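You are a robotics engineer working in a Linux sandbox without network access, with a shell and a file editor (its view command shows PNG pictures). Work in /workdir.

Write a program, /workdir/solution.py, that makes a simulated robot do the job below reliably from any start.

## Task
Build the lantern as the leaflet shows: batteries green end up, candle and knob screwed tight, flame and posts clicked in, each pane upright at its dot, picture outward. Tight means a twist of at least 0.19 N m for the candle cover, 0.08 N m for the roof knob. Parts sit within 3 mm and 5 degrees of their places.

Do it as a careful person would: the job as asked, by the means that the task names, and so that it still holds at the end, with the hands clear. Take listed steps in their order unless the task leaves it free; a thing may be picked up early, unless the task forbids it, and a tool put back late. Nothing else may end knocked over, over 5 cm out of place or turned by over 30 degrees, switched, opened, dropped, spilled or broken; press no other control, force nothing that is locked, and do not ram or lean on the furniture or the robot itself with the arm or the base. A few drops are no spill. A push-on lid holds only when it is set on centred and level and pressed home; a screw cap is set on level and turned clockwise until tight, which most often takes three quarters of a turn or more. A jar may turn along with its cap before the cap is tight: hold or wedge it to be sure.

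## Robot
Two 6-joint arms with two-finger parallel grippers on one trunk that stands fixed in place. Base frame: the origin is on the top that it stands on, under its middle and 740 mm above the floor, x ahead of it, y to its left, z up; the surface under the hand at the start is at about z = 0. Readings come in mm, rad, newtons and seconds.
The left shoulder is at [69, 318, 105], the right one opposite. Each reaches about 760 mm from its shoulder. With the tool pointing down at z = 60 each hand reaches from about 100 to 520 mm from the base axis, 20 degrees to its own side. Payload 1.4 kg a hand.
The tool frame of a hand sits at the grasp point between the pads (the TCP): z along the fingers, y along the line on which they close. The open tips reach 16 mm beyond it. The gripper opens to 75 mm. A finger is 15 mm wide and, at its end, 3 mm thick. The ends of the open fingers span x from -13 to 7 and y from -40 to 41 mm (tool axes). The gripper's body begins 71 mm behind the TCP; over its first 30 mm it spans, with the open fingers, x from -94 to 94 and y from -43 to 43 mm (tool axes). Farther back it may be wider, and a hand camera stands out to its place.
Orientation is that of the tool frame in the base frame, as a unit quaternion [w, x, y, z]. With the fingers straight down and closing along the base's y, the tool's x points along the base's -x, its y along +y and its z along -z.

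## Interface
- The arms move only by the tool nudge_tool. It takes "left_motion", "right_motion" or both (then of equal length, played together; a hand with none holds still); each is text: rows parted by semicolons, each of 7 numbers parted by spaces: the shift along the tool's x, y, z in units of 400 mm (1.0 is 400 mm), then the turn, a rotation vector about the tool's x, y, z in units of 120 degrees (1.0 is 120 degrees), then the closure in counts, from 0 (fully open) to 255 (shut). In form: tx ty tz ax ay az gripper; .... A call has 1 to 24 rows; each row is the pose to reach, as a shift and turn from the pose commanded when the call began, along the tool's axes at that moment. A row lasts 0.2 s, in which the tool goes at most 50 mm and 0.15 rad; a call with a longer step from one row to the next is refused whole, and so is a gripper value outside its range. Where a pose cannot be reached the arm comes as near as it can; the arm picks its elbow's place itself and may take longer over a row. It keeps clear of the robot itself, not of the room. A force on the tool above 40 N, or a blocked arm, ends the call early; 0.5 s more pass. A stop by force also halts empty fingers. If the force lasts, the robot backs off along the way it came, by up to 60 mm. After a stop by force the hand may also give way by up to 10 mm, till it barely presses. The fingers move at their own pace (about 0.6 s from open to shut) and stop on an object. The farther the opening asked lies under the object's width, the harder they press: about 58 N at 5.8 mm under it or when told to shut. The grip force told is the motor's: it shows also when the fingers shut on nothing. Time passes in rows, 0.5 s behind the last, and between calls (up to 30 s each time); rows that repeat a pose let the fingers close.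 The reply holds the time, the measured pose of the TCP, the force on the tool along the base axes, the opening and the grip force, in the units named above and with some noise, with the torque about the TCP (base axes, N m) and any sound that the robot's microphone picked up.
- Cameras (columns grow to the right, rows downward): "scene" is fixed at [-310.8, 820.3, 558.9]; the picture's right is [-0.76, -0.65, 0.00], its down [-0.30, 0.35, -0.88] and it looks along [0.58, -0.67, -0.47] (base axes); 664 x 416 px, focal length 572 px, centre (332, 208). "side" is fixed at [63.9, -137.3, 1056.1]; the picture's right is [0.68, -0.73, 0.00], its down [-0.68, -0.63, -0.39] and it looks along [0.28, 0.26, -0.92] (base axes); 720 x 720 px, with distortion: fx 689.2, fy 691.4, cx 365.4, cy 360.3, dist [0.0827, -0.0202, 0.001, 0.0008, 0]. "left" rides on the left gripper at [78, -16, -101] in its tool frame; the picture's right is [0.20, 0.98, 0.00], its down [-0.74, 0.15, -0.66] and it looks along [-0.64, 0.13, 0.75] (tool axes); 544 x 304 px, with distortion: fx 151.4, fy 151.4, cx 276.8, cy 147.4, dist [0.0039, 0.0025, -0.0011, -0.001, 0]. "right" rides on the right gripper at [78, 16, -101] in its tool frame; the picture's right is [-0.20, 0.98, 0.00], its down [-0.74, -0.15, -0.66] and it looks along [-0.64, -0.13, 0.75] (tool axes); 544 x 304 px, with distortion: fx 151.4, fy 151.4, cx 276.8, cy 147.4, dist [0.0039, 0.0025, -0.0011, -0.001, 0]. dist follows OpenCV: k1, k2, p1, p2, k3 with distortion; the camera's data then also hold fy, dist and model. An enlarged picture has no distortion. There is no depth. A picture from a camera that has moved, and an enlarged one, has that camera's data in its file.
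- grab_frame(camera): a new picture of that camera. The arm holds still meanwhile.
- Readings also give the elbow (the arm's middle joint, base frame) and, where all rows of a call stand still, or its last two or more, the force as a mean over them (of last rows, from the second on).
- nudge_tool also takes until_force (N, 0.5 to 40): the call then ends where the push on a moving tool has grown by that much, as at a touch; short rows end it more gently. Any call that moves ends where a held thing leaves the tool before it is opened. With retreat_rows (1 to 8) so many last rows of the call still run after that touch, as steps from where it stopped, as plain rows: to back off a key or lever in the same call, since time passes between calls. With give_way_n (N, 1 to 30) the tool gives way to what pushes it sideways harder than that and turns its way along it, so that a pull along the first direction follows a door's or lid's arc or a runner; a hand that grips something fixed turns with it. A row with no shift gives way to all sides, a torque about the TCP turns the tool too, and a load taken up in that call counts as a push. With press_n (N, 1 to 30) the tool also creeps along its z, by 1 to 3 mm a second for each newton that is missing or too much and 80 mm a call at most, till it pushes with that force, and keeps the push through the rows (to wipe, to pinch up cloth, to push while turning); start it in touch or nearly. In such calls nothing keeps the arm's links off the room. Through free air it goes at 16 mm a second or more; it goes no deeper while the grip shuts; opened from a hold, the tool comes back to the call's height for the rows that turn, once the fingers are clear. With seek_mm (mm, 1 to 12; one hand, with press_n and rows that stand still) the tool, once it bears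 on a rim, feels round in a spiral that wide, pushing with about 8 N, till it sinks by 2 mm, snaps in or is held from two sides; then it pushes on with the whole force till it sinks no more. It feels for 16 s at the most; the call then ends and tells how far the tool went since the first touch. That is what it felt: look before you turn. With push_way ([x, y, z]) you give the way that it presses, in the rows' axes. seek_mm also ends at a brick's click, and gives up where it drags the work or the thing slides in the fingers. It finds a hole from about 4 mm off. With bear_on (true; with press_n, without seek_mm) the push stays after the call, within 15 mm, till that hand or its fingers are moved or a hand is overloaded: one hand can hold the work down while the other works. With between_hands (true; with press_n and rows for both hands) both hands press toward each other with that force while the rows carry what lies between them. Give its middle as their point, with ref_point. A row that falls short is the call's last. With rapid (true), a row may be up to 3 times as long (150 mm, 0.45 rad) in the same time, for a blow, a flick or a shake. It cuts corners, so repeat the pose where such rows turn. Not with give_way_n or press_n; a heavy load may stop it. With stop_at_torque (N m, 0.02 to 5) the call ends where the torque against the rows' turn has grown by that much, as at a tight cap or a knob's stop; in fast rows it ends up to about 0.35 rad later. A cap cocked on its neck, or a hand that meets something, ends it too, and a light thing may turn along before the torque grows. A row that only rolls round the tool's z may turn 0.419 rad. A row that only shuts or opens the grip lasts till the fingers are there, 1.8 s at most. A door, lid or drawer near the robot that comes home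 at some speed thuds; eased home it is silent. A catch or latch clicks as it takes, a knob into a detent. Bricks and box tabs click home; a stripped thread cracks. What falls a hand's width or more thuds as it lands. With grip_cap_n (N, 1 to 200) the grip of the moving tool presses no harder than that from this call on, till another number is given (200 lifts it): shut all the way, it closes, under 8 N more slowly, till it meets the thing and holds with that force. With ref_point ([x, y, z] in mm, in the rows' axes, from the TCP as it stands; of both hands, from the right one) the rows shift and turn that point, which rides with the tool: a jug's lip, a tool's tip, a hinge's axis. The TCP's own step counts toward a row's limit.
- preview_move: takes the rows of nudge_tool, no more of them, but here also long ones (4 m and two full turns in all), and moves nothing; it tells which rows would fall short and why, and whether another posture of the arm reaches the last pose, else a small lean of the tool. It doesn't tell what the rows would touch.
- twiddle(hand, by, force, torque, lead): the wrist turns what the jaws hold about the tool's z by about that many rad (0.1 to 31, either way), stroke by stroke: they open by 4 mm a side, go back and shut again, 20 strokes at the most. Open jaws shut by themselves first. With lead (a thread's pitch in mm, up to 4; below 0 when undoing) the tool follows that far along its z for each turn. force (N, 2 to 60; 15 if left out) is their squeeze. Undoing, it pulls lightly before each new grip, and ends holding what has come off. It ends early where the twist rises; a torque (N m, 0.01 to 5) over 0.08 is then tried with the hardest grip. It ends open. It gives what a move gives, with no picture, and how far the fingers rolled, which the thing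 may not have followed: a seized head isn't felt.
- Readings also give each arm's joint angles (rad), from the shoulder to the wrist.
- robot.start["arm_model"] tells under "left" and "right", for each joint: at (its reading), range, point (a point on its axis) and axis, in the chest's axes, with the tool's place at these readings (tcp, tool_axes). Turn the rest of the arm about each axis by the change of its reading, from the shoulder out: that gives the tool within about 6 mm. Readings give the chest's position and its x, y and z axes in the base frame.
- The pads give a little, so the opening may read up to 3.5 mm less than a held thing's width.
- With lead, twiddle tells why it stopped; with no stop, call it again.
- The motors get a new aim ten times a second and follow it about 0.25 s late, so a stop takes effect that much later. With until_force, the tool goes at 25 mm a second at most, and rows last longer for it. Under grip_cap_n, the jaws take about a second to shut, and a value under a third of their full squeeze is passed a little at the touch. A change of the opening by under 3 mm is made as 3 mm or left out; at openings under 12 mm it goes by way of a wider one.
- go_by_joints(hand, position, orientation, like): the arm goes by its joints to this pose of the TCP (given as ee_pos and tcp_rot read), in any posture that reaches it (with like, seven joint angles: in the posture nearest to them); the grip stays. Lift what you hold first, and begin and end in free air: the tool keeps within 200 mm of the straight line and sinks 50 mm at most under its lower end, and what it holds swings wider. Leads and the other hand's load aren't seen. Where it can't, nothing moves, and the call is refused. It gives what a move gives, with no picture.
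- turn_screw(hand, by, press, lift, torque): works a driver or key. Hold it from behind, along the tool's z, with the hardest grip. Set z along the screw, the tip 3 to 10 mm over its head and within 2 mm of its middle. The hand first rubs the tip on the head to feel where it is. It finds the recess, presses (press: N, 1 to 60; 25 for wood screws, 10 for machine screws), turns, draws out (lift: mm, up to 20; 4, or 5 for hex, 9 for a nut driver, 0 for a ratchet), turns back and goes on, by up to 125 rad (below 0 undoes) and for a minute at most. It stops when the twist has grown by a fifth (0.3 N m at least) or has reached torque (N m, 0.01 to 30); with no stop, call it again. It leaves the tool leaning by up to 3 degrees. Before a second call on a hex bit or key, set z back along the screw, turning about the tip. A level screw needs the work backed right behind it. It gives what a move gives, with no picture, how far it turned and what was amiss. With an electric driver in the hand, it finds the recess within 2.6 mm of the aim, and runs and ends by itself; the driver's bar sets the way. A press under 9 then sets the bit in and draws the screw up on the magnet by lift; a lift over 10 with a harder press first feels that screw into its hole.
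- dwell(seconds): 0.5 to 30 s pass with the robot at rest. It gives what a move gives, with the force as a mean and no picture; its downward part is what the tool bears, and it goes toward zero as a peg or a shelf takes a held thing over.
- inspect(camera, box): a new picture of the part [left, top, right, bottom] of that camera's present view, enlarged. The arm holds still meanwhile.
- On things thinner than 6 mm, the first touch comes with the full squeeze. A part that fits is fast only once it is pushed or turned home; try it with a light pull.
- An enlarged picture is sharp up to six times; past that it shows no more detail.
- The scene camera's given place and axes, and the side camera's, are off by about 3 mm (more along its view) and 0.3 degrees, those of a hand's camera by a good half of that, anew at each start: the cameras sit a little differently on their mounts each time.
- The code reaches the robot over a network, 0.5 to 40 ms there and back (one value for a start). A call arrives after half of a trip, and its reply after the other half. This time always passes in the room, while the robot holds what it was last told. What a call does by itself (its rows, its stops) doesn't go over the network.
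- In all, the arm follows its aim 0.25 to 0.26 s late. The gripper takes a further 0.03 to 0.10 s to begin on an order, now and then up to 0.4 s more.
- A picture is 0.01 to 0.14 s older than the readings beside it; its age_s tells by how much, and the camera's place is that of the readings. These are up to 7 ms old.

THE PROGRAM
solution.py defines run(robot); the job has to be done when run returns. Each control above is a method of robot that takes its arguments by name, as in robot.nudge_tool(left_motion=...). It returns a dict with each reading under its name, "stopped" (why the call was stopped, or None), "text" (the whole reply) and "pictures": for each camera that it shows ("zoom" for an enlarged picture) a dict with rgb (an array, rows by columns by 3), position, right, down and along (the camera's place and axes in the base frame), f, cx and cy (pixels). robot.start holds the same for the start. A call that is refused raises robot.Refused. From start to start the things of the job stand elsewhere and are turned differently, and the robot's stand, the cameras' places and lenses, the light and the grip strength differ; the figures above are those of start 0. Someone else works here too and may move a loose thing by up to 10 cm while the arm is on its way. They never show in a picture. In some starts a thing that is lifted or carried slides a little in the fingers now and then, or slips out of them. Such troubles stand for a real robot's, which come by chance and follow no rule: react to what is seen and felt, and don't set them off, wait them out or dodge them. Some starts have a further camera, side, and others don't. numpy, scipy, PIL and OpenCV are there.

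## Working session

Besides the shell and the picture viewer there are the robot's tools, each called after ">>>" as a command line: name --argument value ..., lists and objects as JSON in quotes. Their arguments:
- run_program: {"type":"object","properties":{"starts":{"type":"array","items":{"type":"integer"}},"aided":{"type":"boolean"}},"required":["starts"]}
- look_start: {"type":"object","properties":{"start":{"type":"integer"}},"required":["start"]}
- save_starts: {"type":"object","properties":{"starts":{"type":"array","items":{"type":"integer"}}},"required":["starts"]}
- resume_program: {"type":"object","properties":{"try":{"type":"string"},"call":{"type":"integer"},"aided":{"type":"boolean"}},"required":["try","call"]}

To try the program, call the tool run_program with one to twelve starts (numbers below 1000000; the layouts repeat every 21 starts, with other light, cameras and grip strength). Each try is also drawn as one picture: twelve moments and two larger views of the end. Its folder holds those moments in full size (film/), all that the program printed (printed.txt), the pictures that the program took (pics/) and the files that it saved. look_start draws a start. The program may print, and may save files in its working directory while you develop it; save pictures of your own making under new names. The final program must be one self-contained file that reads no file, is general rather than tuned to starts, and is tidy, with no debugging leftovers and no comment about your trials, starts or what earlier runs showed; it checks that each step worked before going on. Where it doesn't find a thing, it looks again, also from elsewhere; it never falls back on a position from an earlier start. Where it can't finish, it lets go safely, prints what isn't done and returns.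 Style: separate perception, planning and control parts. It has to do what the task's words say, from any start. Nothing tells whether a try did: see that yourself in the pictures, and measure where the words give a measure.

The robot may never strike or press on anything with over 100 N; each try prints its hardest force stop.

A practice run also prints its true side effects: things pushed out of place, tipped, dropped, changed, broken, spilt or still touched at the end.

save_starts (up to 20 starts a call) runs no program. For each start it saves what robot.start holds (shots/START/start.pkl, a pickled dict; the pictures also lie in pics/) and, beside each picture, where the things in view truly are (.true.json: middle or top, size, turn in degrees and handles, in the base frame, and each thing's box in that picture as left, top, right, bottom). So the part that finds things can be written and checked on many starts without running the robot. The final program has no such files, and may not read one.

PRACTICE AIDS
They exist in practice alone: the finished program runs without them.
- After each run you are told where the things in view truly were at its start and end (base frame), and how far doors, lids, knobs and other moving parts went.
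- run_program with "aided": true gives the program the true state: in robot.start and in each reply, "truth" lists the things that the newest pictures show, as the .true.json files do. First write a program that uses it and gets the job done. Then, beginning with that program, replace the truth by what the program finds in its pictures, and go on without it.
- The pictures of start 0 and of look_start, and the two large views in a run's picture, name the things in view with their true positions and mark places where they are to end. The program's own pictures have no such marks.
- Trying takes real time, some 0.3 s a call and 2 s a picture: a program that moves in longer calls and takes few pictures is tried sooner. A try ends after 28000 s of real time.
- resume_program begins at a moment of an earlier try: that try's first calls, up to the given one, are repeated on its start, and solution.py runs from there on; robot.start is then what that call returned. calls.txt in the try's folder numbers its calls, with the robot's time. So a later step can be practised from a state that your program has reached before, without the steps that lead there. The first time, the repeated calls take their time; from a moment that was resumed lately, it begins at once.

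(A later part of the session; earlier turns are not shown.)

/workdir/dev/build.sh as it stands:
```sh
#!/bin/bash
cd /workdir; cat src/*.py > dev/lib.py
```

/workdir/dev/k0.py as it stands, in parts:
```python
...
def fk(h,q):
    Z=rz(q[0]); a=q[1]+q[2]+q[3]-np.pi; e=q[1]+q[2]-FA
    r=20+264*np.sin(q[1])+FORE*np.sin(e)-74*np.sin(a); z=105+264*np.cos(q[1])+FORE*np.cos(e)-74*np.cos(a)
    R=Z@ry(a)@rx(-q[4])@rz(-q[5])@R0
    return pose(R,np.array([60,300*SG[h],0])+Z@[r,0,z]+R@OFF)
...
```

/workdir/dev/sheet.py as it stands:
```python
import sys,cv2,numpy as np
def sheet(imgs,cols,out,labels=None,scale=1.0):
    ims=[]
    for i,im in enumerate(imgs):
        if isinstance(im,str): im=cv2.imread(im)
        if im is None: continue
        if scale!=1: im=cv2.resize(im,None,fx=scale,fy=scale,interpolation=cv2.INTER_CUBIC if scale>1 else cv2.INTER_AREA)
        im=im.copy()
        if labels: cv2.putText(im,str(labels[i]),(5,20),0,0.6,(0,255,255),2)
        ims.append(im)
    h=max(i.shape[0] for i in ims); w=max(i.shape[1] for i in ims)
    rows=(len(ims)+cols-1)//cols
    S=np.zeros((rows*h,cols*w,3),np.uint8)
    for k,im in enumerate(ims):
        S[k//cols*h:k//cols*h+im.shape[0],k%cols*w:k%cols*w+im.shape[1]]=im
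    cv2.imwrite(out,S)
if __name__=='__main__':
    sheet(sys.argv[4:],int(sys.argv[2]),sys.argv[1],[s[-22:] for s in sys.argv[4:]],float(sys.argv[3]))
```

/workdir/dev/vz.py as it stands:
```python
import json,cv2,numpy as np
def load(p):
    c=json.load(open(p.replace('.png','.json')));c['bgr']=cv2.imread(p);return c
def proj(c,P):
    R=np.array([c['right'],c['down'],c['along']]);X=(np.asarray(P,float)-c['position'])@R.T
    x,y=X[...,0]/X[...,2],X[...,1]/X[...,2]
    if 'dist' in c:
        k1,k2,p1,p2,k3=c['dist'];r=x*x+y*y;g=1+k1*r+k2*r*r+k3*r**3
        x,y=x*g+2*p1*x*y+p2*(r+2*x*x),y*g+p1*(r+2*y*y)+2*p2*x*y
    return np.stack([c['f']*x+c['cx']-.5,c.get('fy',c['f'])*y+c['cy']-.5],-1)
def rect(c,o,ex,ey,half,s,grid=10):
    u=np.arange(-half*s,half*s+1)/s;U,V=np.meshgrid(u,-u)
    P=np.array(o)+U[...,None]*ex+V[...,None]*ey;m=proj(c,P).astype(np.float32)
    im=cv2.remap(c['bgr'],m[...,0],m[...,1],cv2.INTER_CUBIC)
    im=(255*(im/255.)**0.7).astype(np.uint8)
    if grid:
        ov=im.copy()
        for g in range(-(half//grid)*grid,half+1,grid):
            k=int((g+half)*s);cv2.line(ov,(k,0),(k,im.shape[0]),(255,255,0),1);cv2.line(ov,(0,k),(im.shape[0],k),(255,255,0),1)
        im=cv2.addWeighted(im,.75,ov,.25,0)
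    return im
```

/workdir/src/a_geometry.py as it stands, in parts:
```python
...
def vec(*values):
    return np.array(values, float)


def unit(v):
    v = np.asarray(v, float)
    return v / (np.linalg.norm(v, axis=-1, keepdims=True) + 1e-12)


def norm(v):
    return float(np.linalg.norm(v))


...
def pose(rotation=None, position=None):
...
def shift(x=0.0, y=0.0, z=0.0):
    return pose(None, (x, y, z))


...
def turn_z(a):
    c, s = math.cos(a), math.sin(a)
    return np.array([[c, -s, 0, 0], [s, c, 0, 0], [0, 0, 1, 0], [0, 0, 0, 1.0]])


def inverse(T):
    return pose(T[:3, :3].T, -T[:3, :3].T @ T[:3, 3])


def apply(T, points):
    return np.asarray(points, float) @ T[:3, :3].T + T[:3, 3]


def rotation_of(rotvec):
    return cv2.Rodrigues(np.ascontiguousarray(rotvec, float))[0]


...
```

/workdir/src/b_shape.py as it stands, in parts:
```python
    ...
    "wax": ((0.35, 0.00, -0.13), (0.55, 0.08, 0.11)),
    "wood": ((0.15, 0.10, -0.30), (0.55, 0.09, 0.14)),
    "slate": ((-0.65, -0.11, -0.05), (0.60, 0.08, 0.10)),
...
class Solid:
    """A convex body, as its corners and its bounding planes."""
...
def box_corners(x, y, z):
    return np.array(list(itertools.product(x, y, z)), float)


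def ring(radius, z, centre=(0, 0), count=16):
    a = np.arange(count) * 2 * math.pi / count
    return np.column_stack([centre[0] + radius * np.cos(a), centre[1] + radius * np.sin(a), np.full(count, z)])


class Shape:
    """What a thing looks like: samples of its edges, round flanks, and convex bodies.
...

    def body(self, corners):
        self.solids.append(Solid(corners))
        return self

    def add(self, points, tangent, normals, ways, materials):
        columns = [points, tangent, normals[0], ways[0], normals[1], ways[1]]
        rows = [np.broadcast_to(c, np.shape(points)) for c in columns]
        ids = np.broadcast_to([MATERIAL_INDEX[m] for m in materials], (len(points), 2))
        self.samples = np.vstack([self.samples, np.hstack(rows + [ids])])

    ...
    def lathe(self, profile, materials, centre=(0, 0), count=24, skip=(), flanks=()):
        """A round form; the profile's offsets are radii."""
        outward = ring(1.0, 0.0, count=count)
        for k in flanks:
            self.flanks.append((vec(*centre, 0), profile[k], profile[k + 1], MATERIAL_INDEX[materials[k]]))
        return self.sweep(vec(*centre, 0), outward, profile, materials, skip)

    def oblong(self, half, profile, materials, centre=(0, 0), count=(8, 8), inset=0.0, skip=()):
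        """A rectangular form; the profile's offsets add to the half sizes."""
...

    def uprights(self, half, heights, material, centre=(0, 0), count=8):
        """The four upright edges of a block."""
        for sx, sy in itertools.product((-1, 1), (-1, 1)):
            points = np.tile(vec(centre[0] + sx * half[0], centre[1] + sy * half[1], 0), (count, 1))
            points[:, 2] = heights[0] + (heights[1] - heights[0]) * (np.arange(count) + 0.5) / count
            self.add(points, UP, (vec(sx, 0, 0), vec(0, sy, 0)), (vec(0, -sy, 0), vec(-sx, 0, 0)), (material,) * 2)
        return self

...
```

View /workdir/view/a.png

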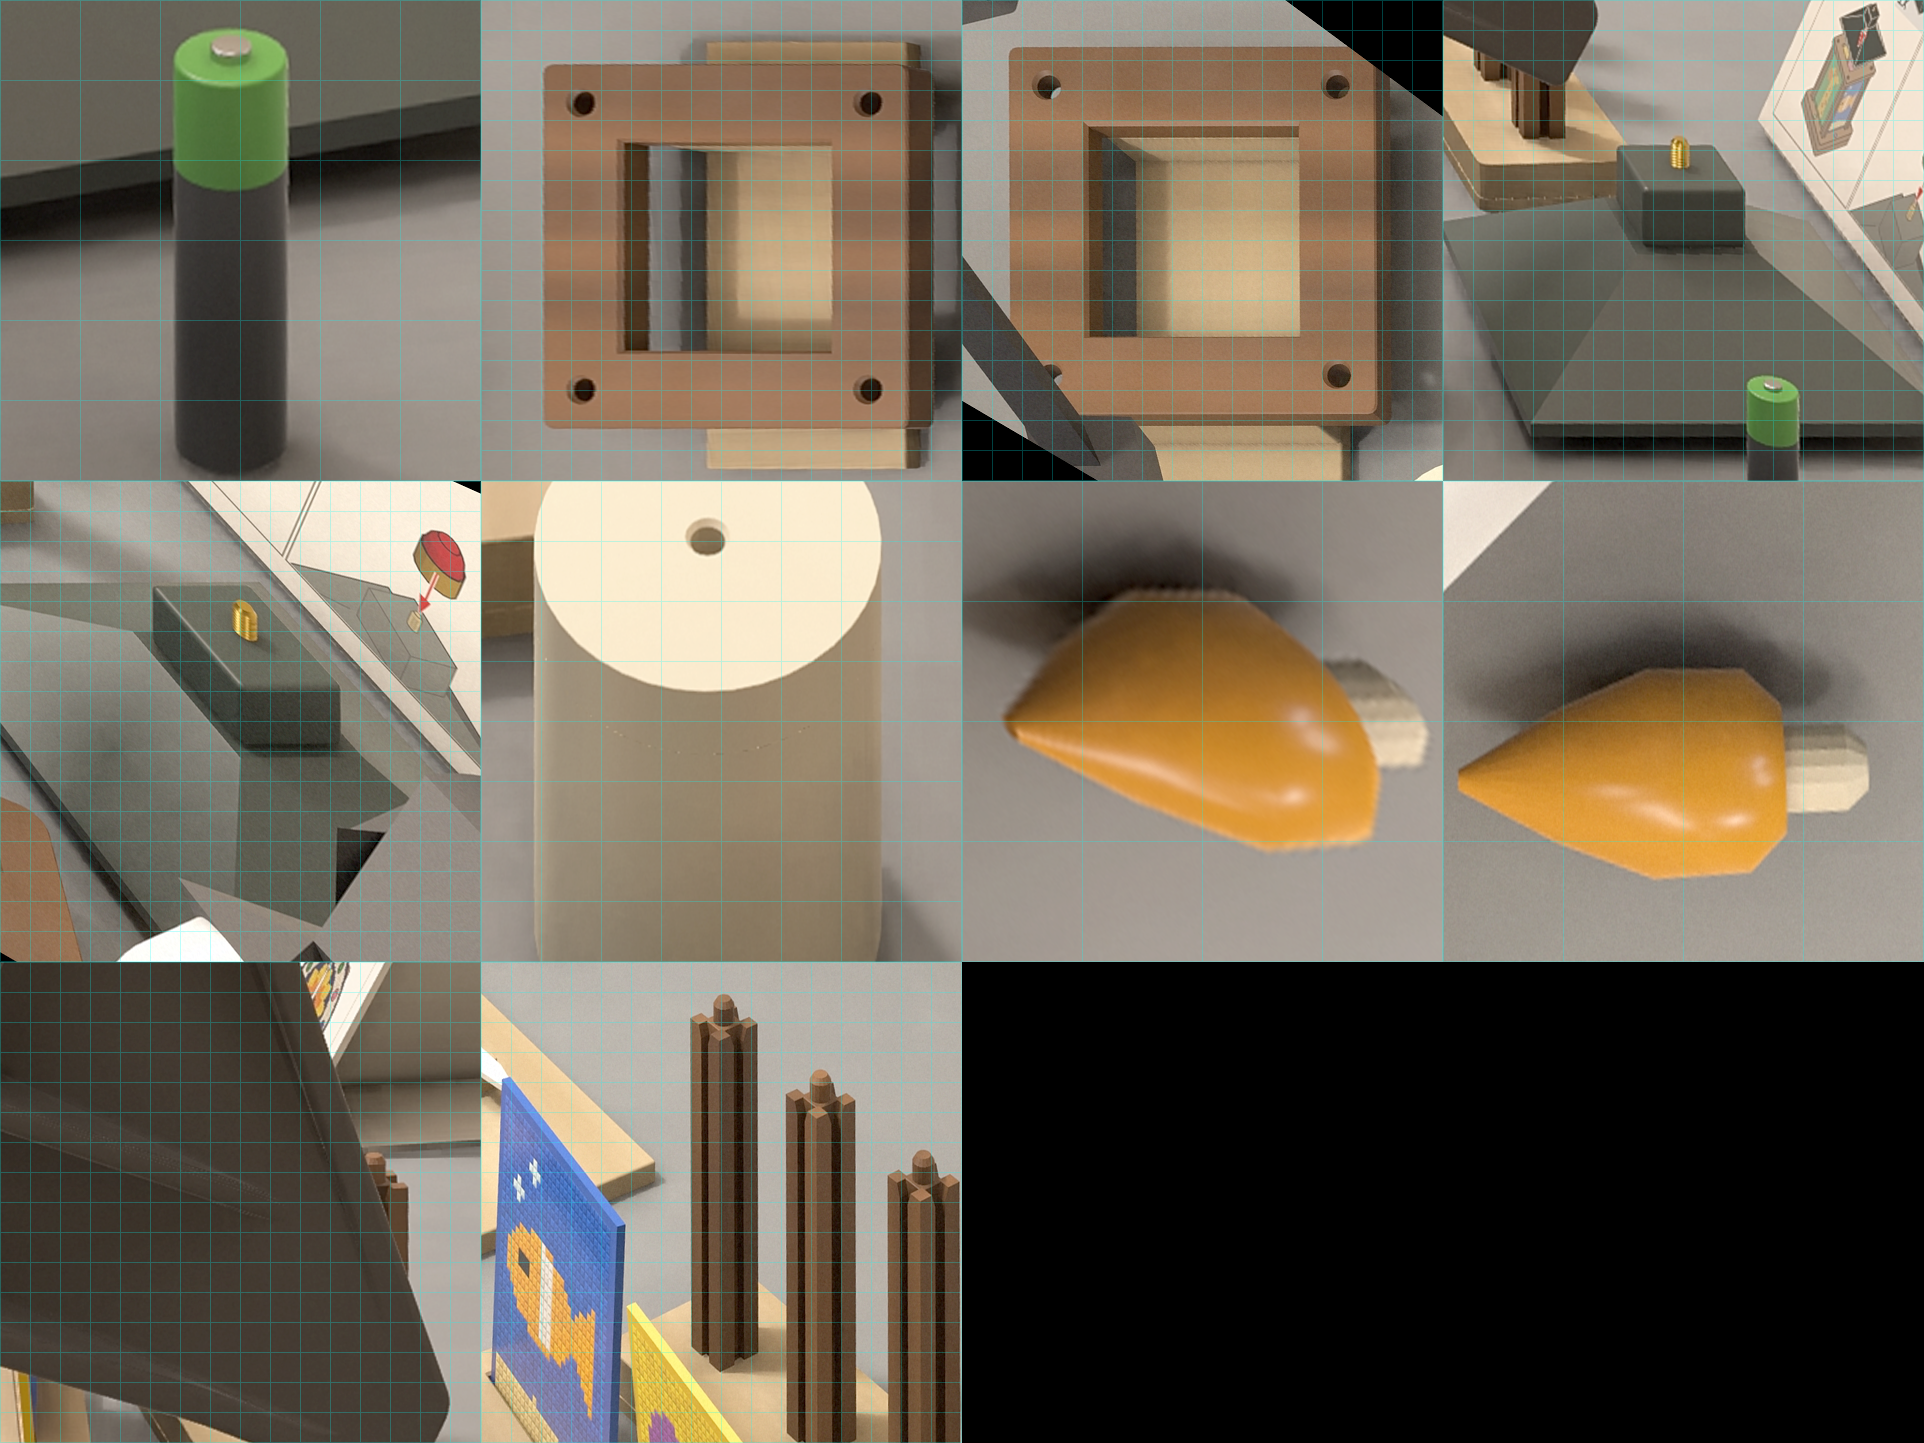

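```bash
cd /workdir && cat dev/grip1.py; python3 -c "
import pickle,sys;sys.path.insert(0,'dev')
from sheet import sheet
L=pickle.load(open('runs/007_start36/log.pkl','rb'))
ims=[]
for l in L[:4]:
    print(l['g'],l['r']['left_width'],l['r']['right_width'])
for l in L[:2]:
    for k in('own','own2','tip'): ims.append(l[k]['rgb'][:,:,::-1].copy());print(l[k]['rgb'].shape,l[k]['f'])
for l in L[2:4]:
    for k in('own','own2','tip'): ims.append(l[k]['rgb'][:,:,::-1].copy())
import numpy as np
sheet([(255*(i/255.)**.6).astype(np.uint8) for i in ims],3,'view/a.png')
"
```

```text
import sys,pickle,glob; sys.path.insert(0,'/workdir/dev')
from vz import *;from sheet import *;import k0
L=pickle.load(open(sorted(glob.glob('/workdir/runs/007*/log.pkl'))[-1],'rb'));ims=[]
for k,l in enumerate(L[:4]):
    T=k0.meas(l['r'],'right');c=dict(l['scene']);c['bgr']=np.clip(c['rgb'][:,:,::-1]*1.6,0,255).astype(np.uint8)
    d=T[:3,:3].T@(c['position']-T[:3,3]);ax=1 if abs(d[0])>abs(d[1]) else 0;print(d,ax)
    ims.append(rect(c,T[:3,3]-100*T[:3,2],T[:3,ax],-T[:3,2],140,3,20))
sheet(ims,2,'/workdir/view/a.png')
0 75.1 75.1
255 75.1 0.0
0 75.1 75.1
255 75.1 0.0
(307, 544, 3) 310.2
(307, 544, 3) 633.8
(416, 664, 3) 2671.2
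(307, 544, 3) 310.2
(307, 544, 3) 633.8
(416, 664, 3) 2671.2
```

View /workdir/view/a.png

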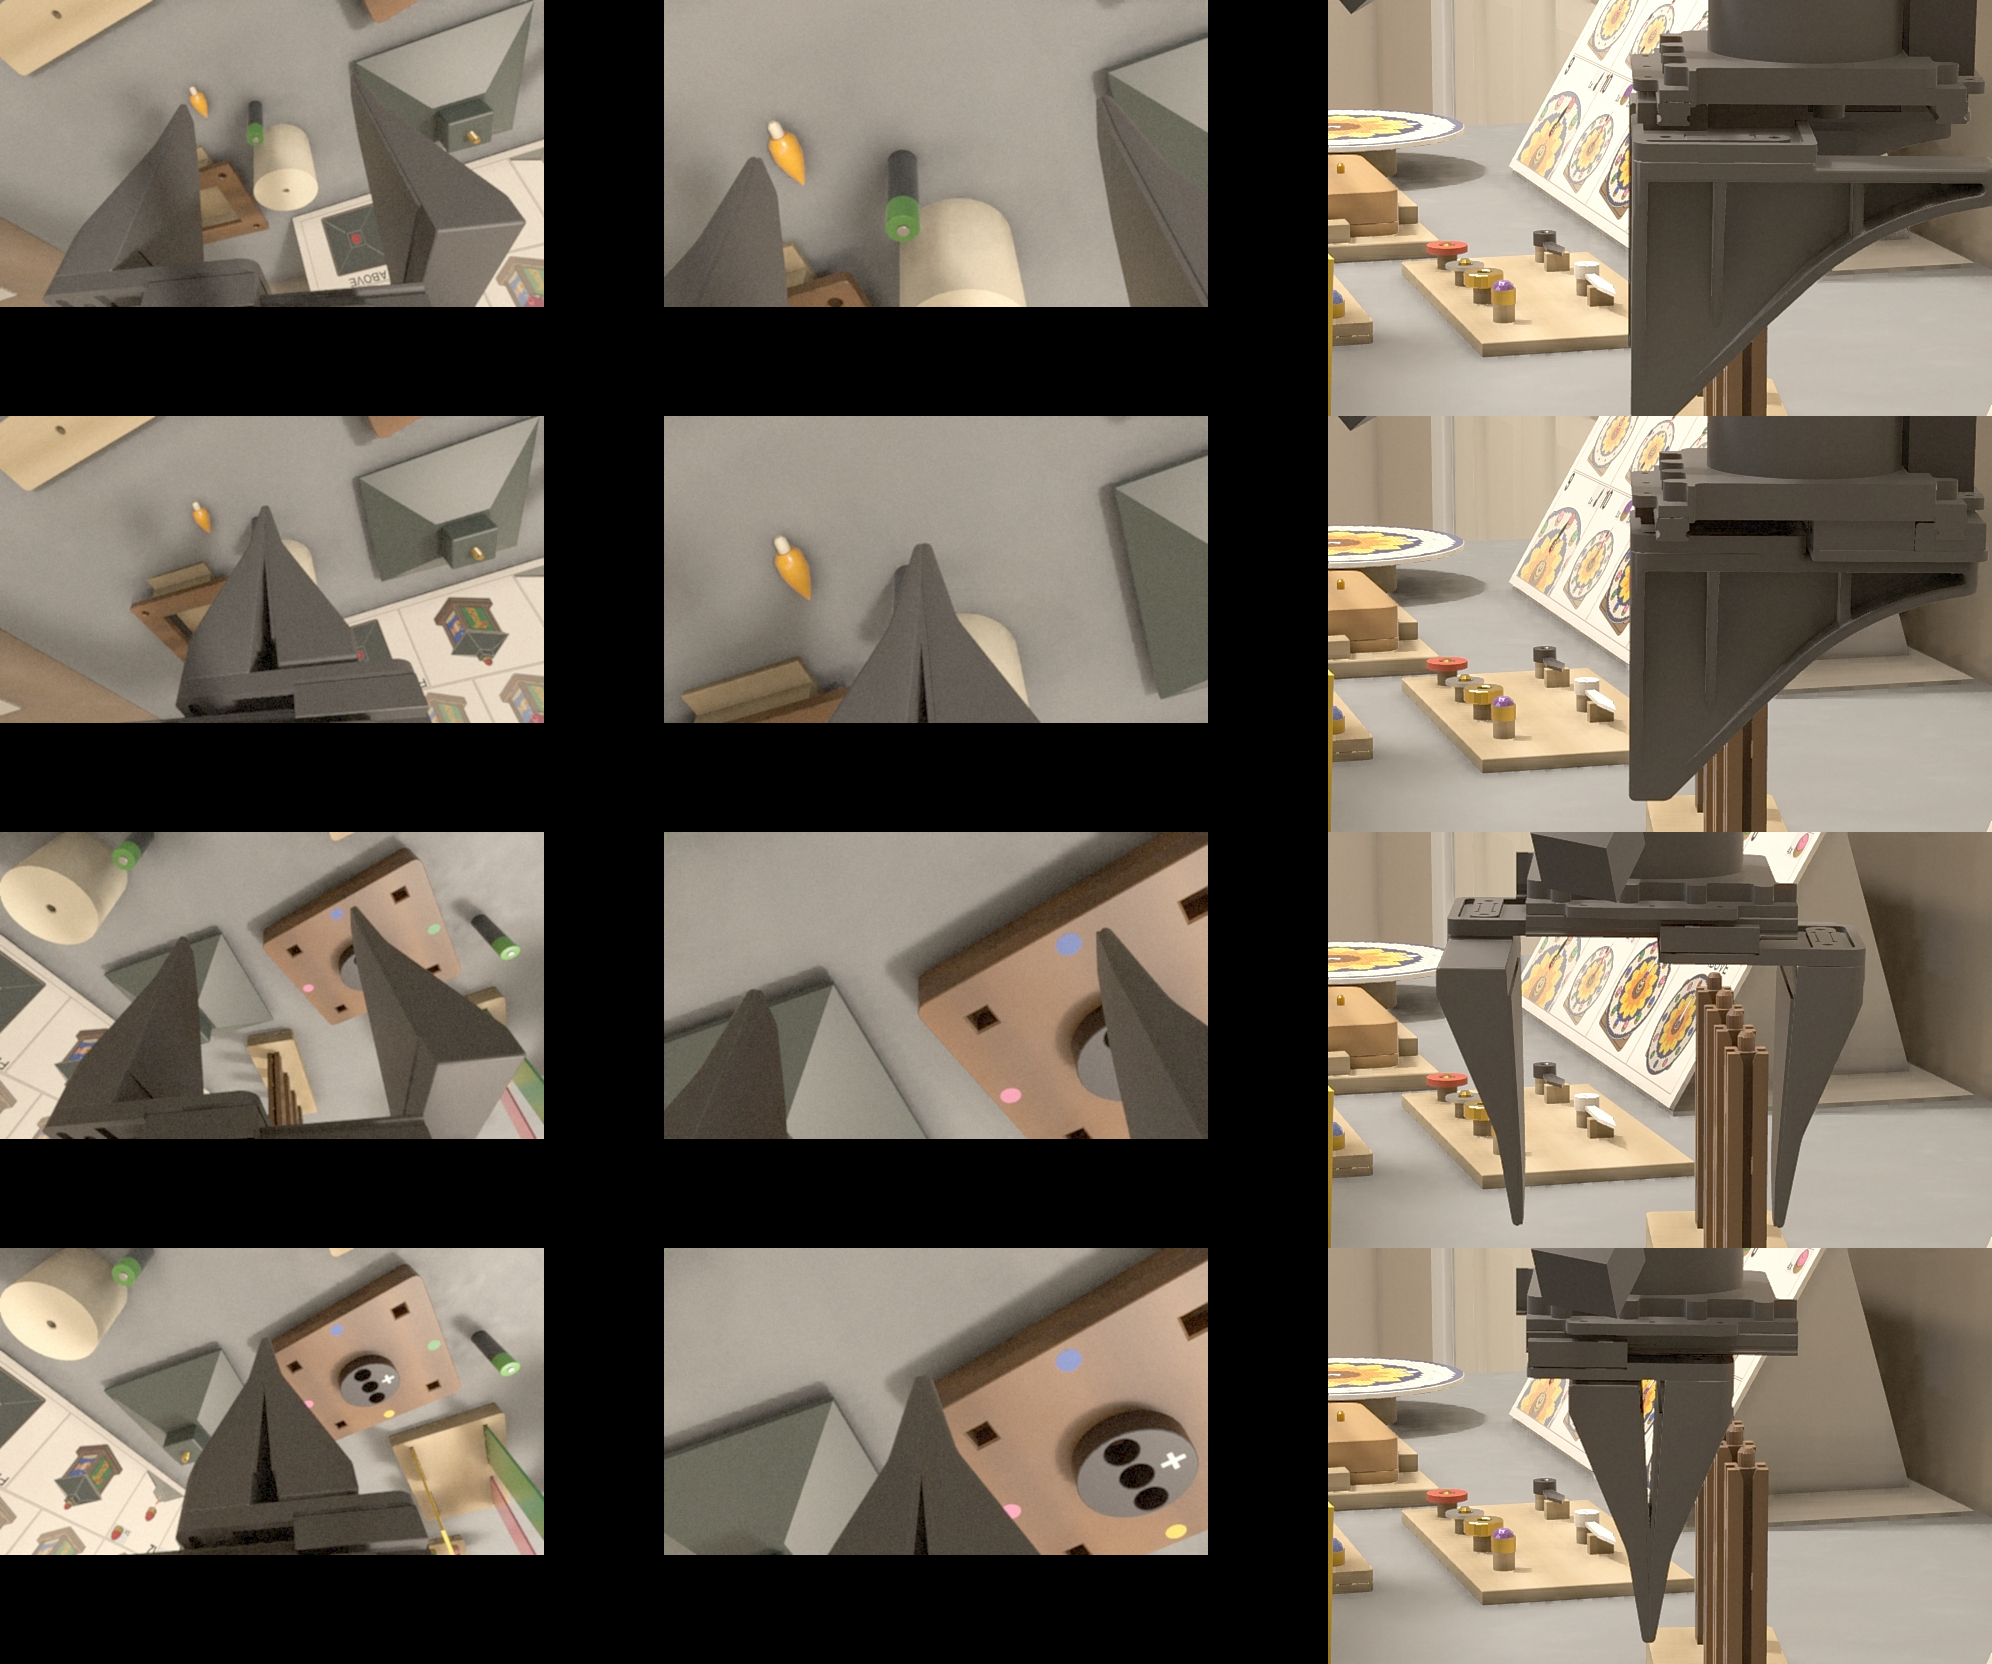

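```bash
cd /workdir && mv src/d_fit.py src/e_fit.py && python3 - <<'E'
import re
p='src/a_geometry.py';s=open(p).read()
s+='''

def about(point, T):
    """The motion T carried out about this point."""
    return shift(*point) @ T @ shift(*-np.asarray(point, float))


def turn_onto(a, b):
    """The least turn that takes direction a to direction b."""
    axis = np.cross(unit(a), unit(b))
    return pose(rotation_of(unit(axis) * math.atan2(norm(axis), unit(a) @ unit(b))))


def adjoint(T):
    """Takes a twist in the frame T to the frame that T is given in."""
    A = np.zeros((6, 6))
    A[:3, :3] = A[3:, 3:] = T[:3, :3]
    x, y, z = T[:3, 3]
    A[:3, 3:] = np.array([[0, -z, y], [z, 0, -x], [-y, x, 0]]) @ T[:3, :3]
    return A


def turns(axis, angles):
    """A stack of turns about axis 0, 1 or 2."""
    T = np.zeros((len(angles), 4, 4))
    a, b = (axis + 1) % 3, (axis + 2) % 3
    T[:, axis, axis] = T[:, 3, 3] = 1
    T[:, a, a] = T[:, b, b] = np.cos(angles)
    T[:, b, a] = np.sin(angles)
    T[:, a, b] = -T[:, b, a]
    return T
'''
open(p,'w').write(s)
p='src/b_shape.py';s=open(p).read()
s=s.replace('''    "wood": ((''','''    "wax top": ((0.60, 0.00, -0.10), (0.50, 0.08, 0.11)),
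    "finger": ((-1.00, 0.00, 0.00), (0.65, 0.10, 0.12)),
    "wood": ((''')
s=s.replace('''    def uprights(self''','''    def line(self, start, end, normals, materials, count):
        """A straight outer edge between two faces with these normals."""
        tangent = unit(np.subtract(end, start))
        first, second = (unit(n - tangent * (tangent @ n)) for n in np.array(normals, float))
        ways = unit(first * (first @ second) - second), unit(second * (first @ second) - first)
        share = ((np.arange(count) + 0.5) / count)[:, None]
        self.add(start + share * np.subtract(end, start), tangent, (first, second), ways, materials)
        return self

    def uprights(self''')
old=s[s.index('            points = np.tile(vec(centre[0] + sx'):s.index('        return self\n\n    def edges')]
s=s.replace(old,'''            x, y = centre[0] + sx * half[0], centre[1] + sy * half[1]
            self.line(vec(x, y, heights[0]), vec(x, y, heights[1]), [(sx, 0, 0), (0, sy, 0)], (material,) * 2, count)
''')
s=s.replace('''    def body(self, corners):
        self.solids.append(Solid(corners))
        return self
''','''    def body(self, *corners):
        self.solids.append(Solid(np.vstack(corners)))
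        return self
''')
s=s.replace('''def ring(radius''','''def square(half, z):
    return box_corners((-half, half), (-half, half), (z,))


def ring(radius''')
open(p,'w').write(s)
E
cat > src/c_parts.py <<'E'


# ============================================================================
# Models: the kit
# ============================================================================

BASE_TOP, HOLDER_TOP, CELL_FLOOR = 24.0, 38.0, 24.0
POST_PITCH, CELL_PITCH, DOT_REACH = 48.0, 16.6, 61.0
SIDES = {"green": (0, -1), "blue": (1, 0), "pink": (0, 1), "yellow": (-1, 0)}
CORNERS = ((1, -1), (1, 1), (-1, 1), (-1, -1))


def base_shape():
    s = Shape().body(square(68.5, 0), square(68.5, BASE_TOP - 1.5)).body(ring(25.6, 20), ring(25.6, HOLDER_TOP - 1.2))
    s.oblong((69.75, 69.75), [(-9, 0.3), (0, 0.3), (0, 23.9), (-9, 23.9)], ["brown"] * 3, count=(14, 14), inset=9)
    for colour, (x, y) in SIDES.items():
        s.lathe([(9, 24.3), (5, 24.3), (0, 24.3)], ["brown", colour], (x * DOT_REACH, y * DOT_REACH), 14)
    for x, y in CORNERS:
        s.oblong((5, 5), [(3, BASE_TOP), (1, BASE_TOP), (0.5, BASE_TOP - 1), (0.5, 10)], ["brown", "brown", "hollow"],
                 (x * POST_PITCH, y * POST_PITCH), (3, 3), 0.5)
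    s.lathe([(30, BASE_TOP), (25.65, BASE_TOP), (25.65, HOLDER_TOP), (20, HOLDER_TOP)], ["brown", "black", "black"],
            count=36, flanks=[1])
    for x in (-1, 0, 1):
        s.lathe([(9, HOLDER_TOP), (7.45, HOLDER_TOP), (7.45, 25)], ["black", "hollow"], (x * CELL_PITCH, 0), 12)
    return s


def battery_shape(r=7.0, re=6.8, z0=0.3, zg=35.5, z1=49.7):
    s = Shape().body(ring(6.7, 0.5), ring(6.7, 49.3))
    return s.lathe([(0, z0), (re, z0), (r, 2), (r, zg), (r, 48), (re, z1), (0, z1)],
                   ["black", "black", "black", "lime", "lime", "lime"], count=18, skip=(2, 4), flanks=(2, 3))


def cover_shape(r=29.0, z0=0.0, z1=62.0, mouth=3.7):
    s = Shape().body(ring(28.8, 0.3, count=24), ring(28.8, 61.3, count=24))
    s.lathe([(20, z0), (r, z0), (r, z1), (20, z1)], ["wax", "wax", "wax top"], count=40, flanks=[1])
    return s.lathe([(9, z1), (3.0, z1 - 0.7), (3.0, 55)], ["wax top", "wax"], count=12)


def flame_shape(rp=2.8, z0=0.0, r0=2.0, rs=4.0, zs=7.0, r1=6.3, z1=9.9, r2=6.45, z2=17.8, r3=3.9, z3=26.0, r4=0.3, z4=34.0):
    s = Shape().body(ring(3.6, 7.3), ring(6, 10), ring(6.1, 17.8), ring(0.2, 33)).body(ring(2.5, 0.3), ring(2.5, 7))
    profile = [(0, z0), (r0, z0), (rp, 1.2), (rp, zs), (rs, zs), (r1, z1), (r2, z2), (r3, z3), (r4, z4)]
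    return s.lathe(profile, ["wax"] * 3 + ["orange"] * 5, count=14, flanks=(2, 4, 5, 6, 7))


def post_shape(h=8.0, top=111.0, peg=10.0, hp=5.0, rt=3.4, zt=116.0, rc=2.0, zc=118.0):
    s = Shape().body(square(7.8, 0.2), square(7.8, top - 0.3)).body(square(hp - 0.3, -peg + 0.5), square(hp - 0.3, 0))
    s.body(ring(3, top - 1, count=8), ring(3, zt, count=8))
    s.uprights((h, h), (0, top), "brown", count=16).uprights((hp, hp), (-peg + 1.5, 0), "brown", count=4)
    for x, y in CORNERS:
        s.oblong((2, 2), [(-1, top - 5), (0, top - 5), (0, top), (-1, top)], ["brown"] * 3, ((h - 2) * x, (h - 2) * y), (2, 2), skip=(1,))
    s.oblong((h, h), [(-2, 0), (0, 0), (0, 5)], ["brown"] * 2, count=(2, 2), inset=-2.5)
    s.oblong((hp - 0.6, hp - 0.6), [(-2, -peg), (0, -peg), (0.6, -peg + 1.5)], ["brown"] * 2, count=(3, 3))
    return s.lathe([(rt, top), (rt, zt), (rc, zc), (0, zc)], ["brown"] * 3, count=10, flanks=(0, 1))


def pane_shape(colour, w=43.0, t=1.5, top=109.0):
    s = Shape().body(box_corners((-42.8, 42.8), (-1.3, 1.3), (0.2, 108.8)))
    s.oblong((w, t), [(-1, 0), (0, 0), (0, top), (-1, top)], [colour] * 3, count=(20, 1))
    return s.uprights((w, t), (0, top), colour, count=20)


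def frame_shape(h=61.0, z0=0.0, z1=8.0, o=35.0, r=3.75, c=0.8):
    s = Shape()
    for k in range(4):
        s.body(apply(turn_z(k * math.pi / 2), box_corners((-60, 60), (36, 60), (1.2, 6.8))))
    s.oblong((h, h), [(-9, z0), (0, z0), (0, z1), (-9, z1)], ["brown"] * 3, count=(14, 14), inset=4)
    s.oblong((o, o), [(9, z1), (0, z1 - c), (0, z0 + c), (9, z0)], ["brown"] * 3, count=(10, 10), inset=2)
    for x, y in CORNERS:
        s.lathe([(9, z1), (r, z1 - c), (r, z0 + c), (9, z0)], ["brown", "hollow", "brown"], (x * POST_PITCH, y * POST_PITCH), 10)
    return s


def roof_shape(h=66.0, z0=5.0, z1=9.0, ha=16.0, za=44.0, hb=16.0, hb2=16.0, zb=62.0, r=3.0, zs=70.0, hp=34.0):
    s = Shape().body(square(h - 0.5, z0 + 0.3), square(h - 0.5, z1 - 0.3), square(ha - 0.5, za - 0.5))
    s.body(box_corners((0.7 - hb, hb - 0.7), (0.7 - hb2, hb2 - 0.7), (za - 3, zb - 0.5))).body(square(hp - 0.5, 0.3), square(hp - 0.5, z0))
    s.body(ring(2.6, zb - 1, count=8), ring(2.6, zs - 0.5, count=8))
    s.oblong((h, h), [(-9, z0), (0, z0), (0, z1), (ha - h, za)], ["slate"] * 3, count=(14, 14), inset=3)
    s.oblong((hb, hb2), [(0, za), (0, zb), (-5, zb)], ["slate"] * 2, count=(5, 5), inset=2).uprights((hb - 0.4, hb2 - 0.4), (za, zb - 1), "slate", count=4)
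    s.oblong((hp, hp), [(-9, 0), (0, 0), (0, z0)], ["slate"] * 2, count=(8, 8), inset=2)
    for x, y in CORNERS:
        s.line(vec(h * x, h * y, z1), vec(ha * x, ha * y, za), [(x * (za - z1), 0, h - ha), (0, y * (za - z1), h - ha)], ("slate",) * 2, 10)
    return s.lathe([(9, zb), (r, zb), (r, zs - 0.4), (0, zs - 0.4)], ["slate", "brass", "brass"], count=12, flanks=[1])


def knob_shape(r=10.0, z0=0.0, z1=10.0, r2=9.0, z2=15.0, r3=5.5, z3=20.0, z4=22.0):
    s = Shape().body(ring(r - 0.5, 0.4), ring(r - 0.5, z1), ring(r2 - 0.5, z2), ring(r3 - 0.5, z3 - 0.4))
    return s.lathe([(0, z0), (r, z0), (r, z1), (r2, z2), (r3, z3), (0.1, z4)], ["brass", "brass", "red", "red", "red"], count=20, flanks=(1, 2, 3, 4))


def board_shape(hx, hy, top):
    s = Shape().body(box_corners((0.5 - hx, hx - 0.5), (0.5 - hy, hy - 0.5), (0, top - 0.5)))
    return s.oblong((hx, hy), [(-5, 0), (0, 0), (0, top), (-5, top)], ["wood"] * 3, count=(int(hx / 5) + 1, int(hy / 5) + 1), inset=3)
E
cat > src/d_robot.py <<'E'


# ============================================================================
# Models: the robot
# ============================================================================

HANDS = ("left", "right")
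OTHER = {"left": "right", "right": "left"}
SIDE = {"left": 1, "right": -1}
JOINT_LOW = vec(-2.5, -1.54, 0.035, -1.536, -1.536, -2.059)
JOINT_HIGH = vec(2.5, 2.06, 3.05, 1.536, 1.536, 2.059)
FULL_OPENING = 75.0
DOWNWARD = pose(np.diag([-1.0, 1.0, -1.0]))
WRIST_TO_TCP = vec(44, 0, 166.3)
# For each joint: the step that leads to it, its axis, its sense and its angle at a reading of zero.
JOINTS = ((shift(), 2, 1, 0), (shift(20, 0, 105), 1, 1, 0), (shift(0, 0, 264), 1, 1, -math.pi / 2),
          (shift(245, 0, 60), 1, 1, -math.pi / 2), (shift(0, 0, -74), 0, -1, 0), (shift(), 2, -1, 0))
FLANGE = DOWNWARD @ shift(*WRIST_TO_TCP)


def arm_foot(hand):
    return shift(60, 300 * SIDE[hand], 0)


def joints_of(hand, reading):
    """The six joint angles of a reading, counted alike for both arms."""
    j, mirror = reading[hand + "_joint angles"], -SIDE[hand]
    return vec(mirror * j[0], j[1], j[3], j[4], mirror * (j[5] - math.pi / 2), mirror * j[6])


def link_frames(foot, Q):
    """For a stack of postures: the frames after each joint, and the tool's."""
    frames, T = [], foot
    for k, (step, axis, sense, zero) in enumerate(JOINTS):
        T = T @ step @ turns(axis, sense * Q[:, k] + zero)
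        frames.append(T)
    return frames + [T @ FLANGE]


def tool_pose(foot, q):
    return link_frames(foot, q[None])[-1][0]


def postures(foot, tools):
    """The joint angles for a stack of tool poses; NaN where the arm is too short."""
    tools = inverse(foot) @ np.reshape(tools, (-1, 4, 4))
    R = tools[:, :3, :3]
    wrist = tools[:, :3, 3] - R @ WRIST_TO_TCP
    swing = np.arctan2(wrist[:, 1], wrist[:, 0])
    M = turns(2, -swing)[:, :3, :3] @ R @ DOWNWARD[:3, :3]
    pitch = np.arctan2(M[:, 0, 2], M[:, 2, 2])
    out = np.hypot(wrist[:, 0], wrist[:, 1]) + 74 * np.sin(pitch) - 20
    up = wrist[:, 2] + 74 * np.cos(pitch) - 105
    forearm = math.hypot(245, 60)
    cosine = (out ** 2 + up ** 2 - 264 ** 2 - forearm ** 2) / (2 * 264 * forearm)
    bend = np.arccos(np.where(np.abs(cosine) < 1, cosine, np.nan))
    shoulder = np.arctan2(out, up) - np.arctan2(forearm * np.sin(bend), 264 + forearm * np.cos(bend))
    elbow = bend + math.atan2(60, 245)
    return np.column_stack([swing, shoulder, elbow, pitch + math.pi - shoulder - elbow,
                            np.arcsin(np.clip(M[:, 1, 2], -1, 1)), -np.arctan2(M[:, 1, 0], M[:, 1, 1])])


def joint_screws(foot, q):
    """The twist of each joint in the base frame, as columns; and the weight's torque on each, in N m."""
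    frames = np.array(link_frames(foot, q[None]))[:, 0]
    axes = np.array([sense * frames[k, :3, axis] for k, (_, axis, sense, _) in enumerate(JOINTS)])
    screws = np.hstack([np.cross(frames[:6, :3, 3], axes), axes])
    torque = np.zeros(6)
    for last, mass, point in ((2, 1.5, frames[2, :3, 3]), (3, 1.0, frames[3, :3, 3]), (6, 1.0, apply(frames[6], (-40, 0, -100)))):
        torque[:last] += (screws[:last, 2] + np.cross(axes[:last], point)[:, 2]) * mass * 9.81e-3
    return screws.T, torque


def finger_back(z):
    return np.interp(z, (-55, -47, -37, 16), (-96, -96, -57, -5))


def finger_thickness(z):
    return np.interp(z, (-45, -14, 16), (22, 7.5, 3))


def finger_shape(side, front=7.0, tip=16.0, t0=2.6, t1=7.0, z1=-14.0, t2=22.0, back=-5.0, back2=-50.0, in0=0.0, in2=1.5):
    """One finger, with its inner face at y = 0."""
    s = Shape()
    for levels in ((16, -14), (-14, -37, -45, -55)):
        s.body([(x, side * y, z) for z in levels for x in (7, finger_back(z)) for y in (0, finger_thickness(z))])
    faces = ("finger", "finger")
    for (ta, za), (tb, zb) in (((t0, tip - 1), (t1, z1)), ((t1, z1), (t2, -45))):
        s.line(vec(front, side * ta, za), vec(front, side * tb, zb), [(1, 0, 0), (0, side, 0)], faces, 12)
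    s.line(vec(back, side * in0, tip), vec(back2, side * in2, -30), [(0, -side, 0), (-1, 0, 1)], faces, 20)
    return s


FINGERS = {side: finger_shape(side) for side in (-1, 1)}
PALM = [Solid(box_corners((-98, 7), (-41, 41), (-83, -55)))]


def hand_balls(hand, opening):
    """Balls (x, y, z, radius) in the tool's frame that fill the hand; the fingers' come first."""
    balls = []
    for z in (14.3, 9.5, 4, -2, -9, -17, -27, -38, -47):
        r = finger_thickness(z) / 2 + 0.2
        count = int((7 - finger_back(z)) / max(5.5, 1.7 * r)) + 1
        balls += [(x, side * (opening / 2 + r), z, r) for x in np.linspace(7 - r, finger_back(z) + r, count) for side in (-1, 1)]
    balls += [(x, y, -68, 16) for x in (-84, -59, -33, -7) for y in (-27, 0, 27)]
    balls += [(-84, 0, -94, 17), (87, -18 * SIDE[hand], -111, 20), (55, -12 * SIDE[hand], -116, 14), (20, -6 * SIDE[hand], -120, 14)]
    balls += [(-44, 0, z, 33) for z in (-105, -138, -170)]
    return np.array(balls)


# Balls that fill the links, by the frame that carries them.
LINK_BALLS = {
    0: np.array([(0, 0, 35, 52), (15, 0, 100, 55)], float),
    1: np.array([(0, 0, z, 46) for z in (55, 105, 155, 210)] + [(0, 0, 264, 54)], float),
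    2: np.array([(25, 0, 45, 46)] + [(x, 0, 60, 43) for x in (70, 115, 160, 205, 245)], float),
    3: np.array([(35, 0, -28, 38), (45, 0, -74, 38), (75, 0, -74, 38)], float),
}


def arm_balls(foot, Q, tool_balls):
    """For a stack of postures: the balls' centres, and their radii. The links' balls come last."""
    frames = link_frames(foot, Q)
    groups = [(frames[6], tool_balls)] + [(frames[k], LINK_BALLS[k]) for k in (3, 2, 1, 0)]
    centres = [balls[:, :3] @ T[:, :3, :3].transpose(0, 2, 1) + T[:, None, :3, 3] for T, balls in groups]
    return np.concatenate(centres, axis=1), np.concatenate([balls[:, 3] for _, balls in groups])
E
dev/build.sh && cd dev && python3 -c "
from lib import *
import k0,time
q=vec(.3,.2,1.4,1.0,.3,-.5)
for h in HANDS:
    T=tool_pose(arm_foot(h),q);print(abs(T-k0.fk(h,q)).max(),postures(arm_foot(h),T)-q)
print(joint_screws(arm_foot('left'),q)[1],len(hand_balls('left',30)))
t=time.time()
for i in range(1000): tool_pose(arm_foot('left'),q)
print(time.time()-t)
for f in (base_shape,battery_shape,cover_shape,flame_shape,post_shape,frame_shape,roof_shape,knob_shape): print(len(f().samples))
"; cd ..; python3 - <<'E'
import sys;sys.path.insert(0,'dev')
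from sheet import sheet
import cv2
sheet([cv2.imread(f'shots/{s}/pics/000_side.png') for s in (3,9,12,15,17,20)],3,'view/a.png',scale=0.85)
E
```

```text
5.684341886080802e-14 [[ 0.  0. -0. -0.  0.  0.]]
5.684341886080802e-14 [[-0.  0.  0. -0. -0.  0.]]
[ 0.    -7.302 -5.501 -0.662  0.18  -0.018] 113
0.05380129814147949
372
54
92
98
152
272
244
80
```

View /workdir/view/a.png

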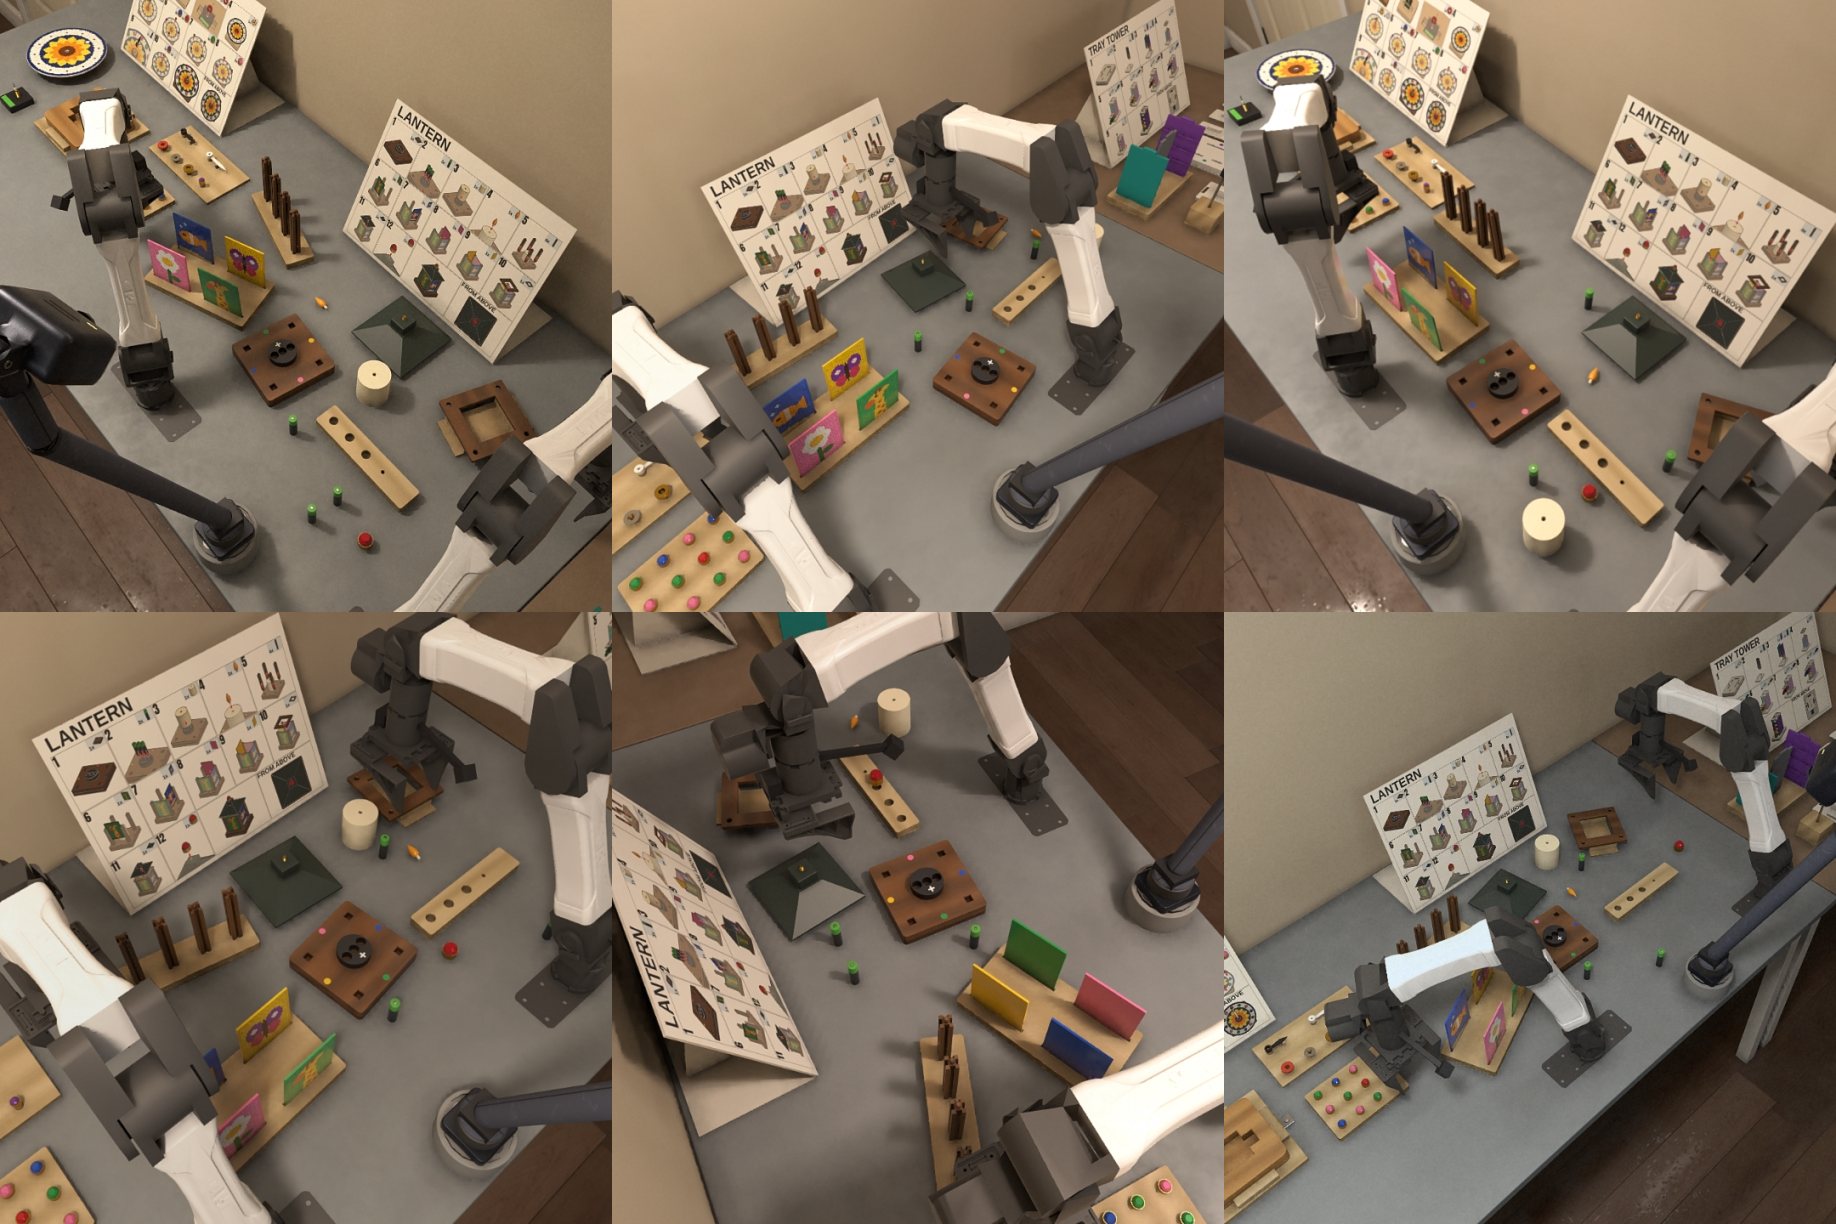

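```bash
cd /workdir && python3 - <<'E'
import sys,json;sys.path.insert(0,'dev')
from sheet import sheet
from vz import *
ims=[];lab=[]
for s in range(39):
    best=None
    for cam in('side','scene'):
        try:
            c=load(f'shots/{s}/pics/000_{cam}.png');T=[t for t in json.load(open(f'shots/{s}/pics/000_{cam}.true.json'))['things'] if t['name']=='lantern base']
        except Exception as e: continue
        if T: best=(c,T[0]);break
    if not best: continue
    c,t=best;a=np.radians(t['yaw']);ims.append(rect(c,[*t['centre'][:2],24],np.array([np.cos(a),np.sin(a),0]),np.array([-np.sin(a),np.cos(a),0]),80,1,0));lab.append(s)
sheet(ims,10,'view/a.png',lab)
E
```

```text
(no output)
```

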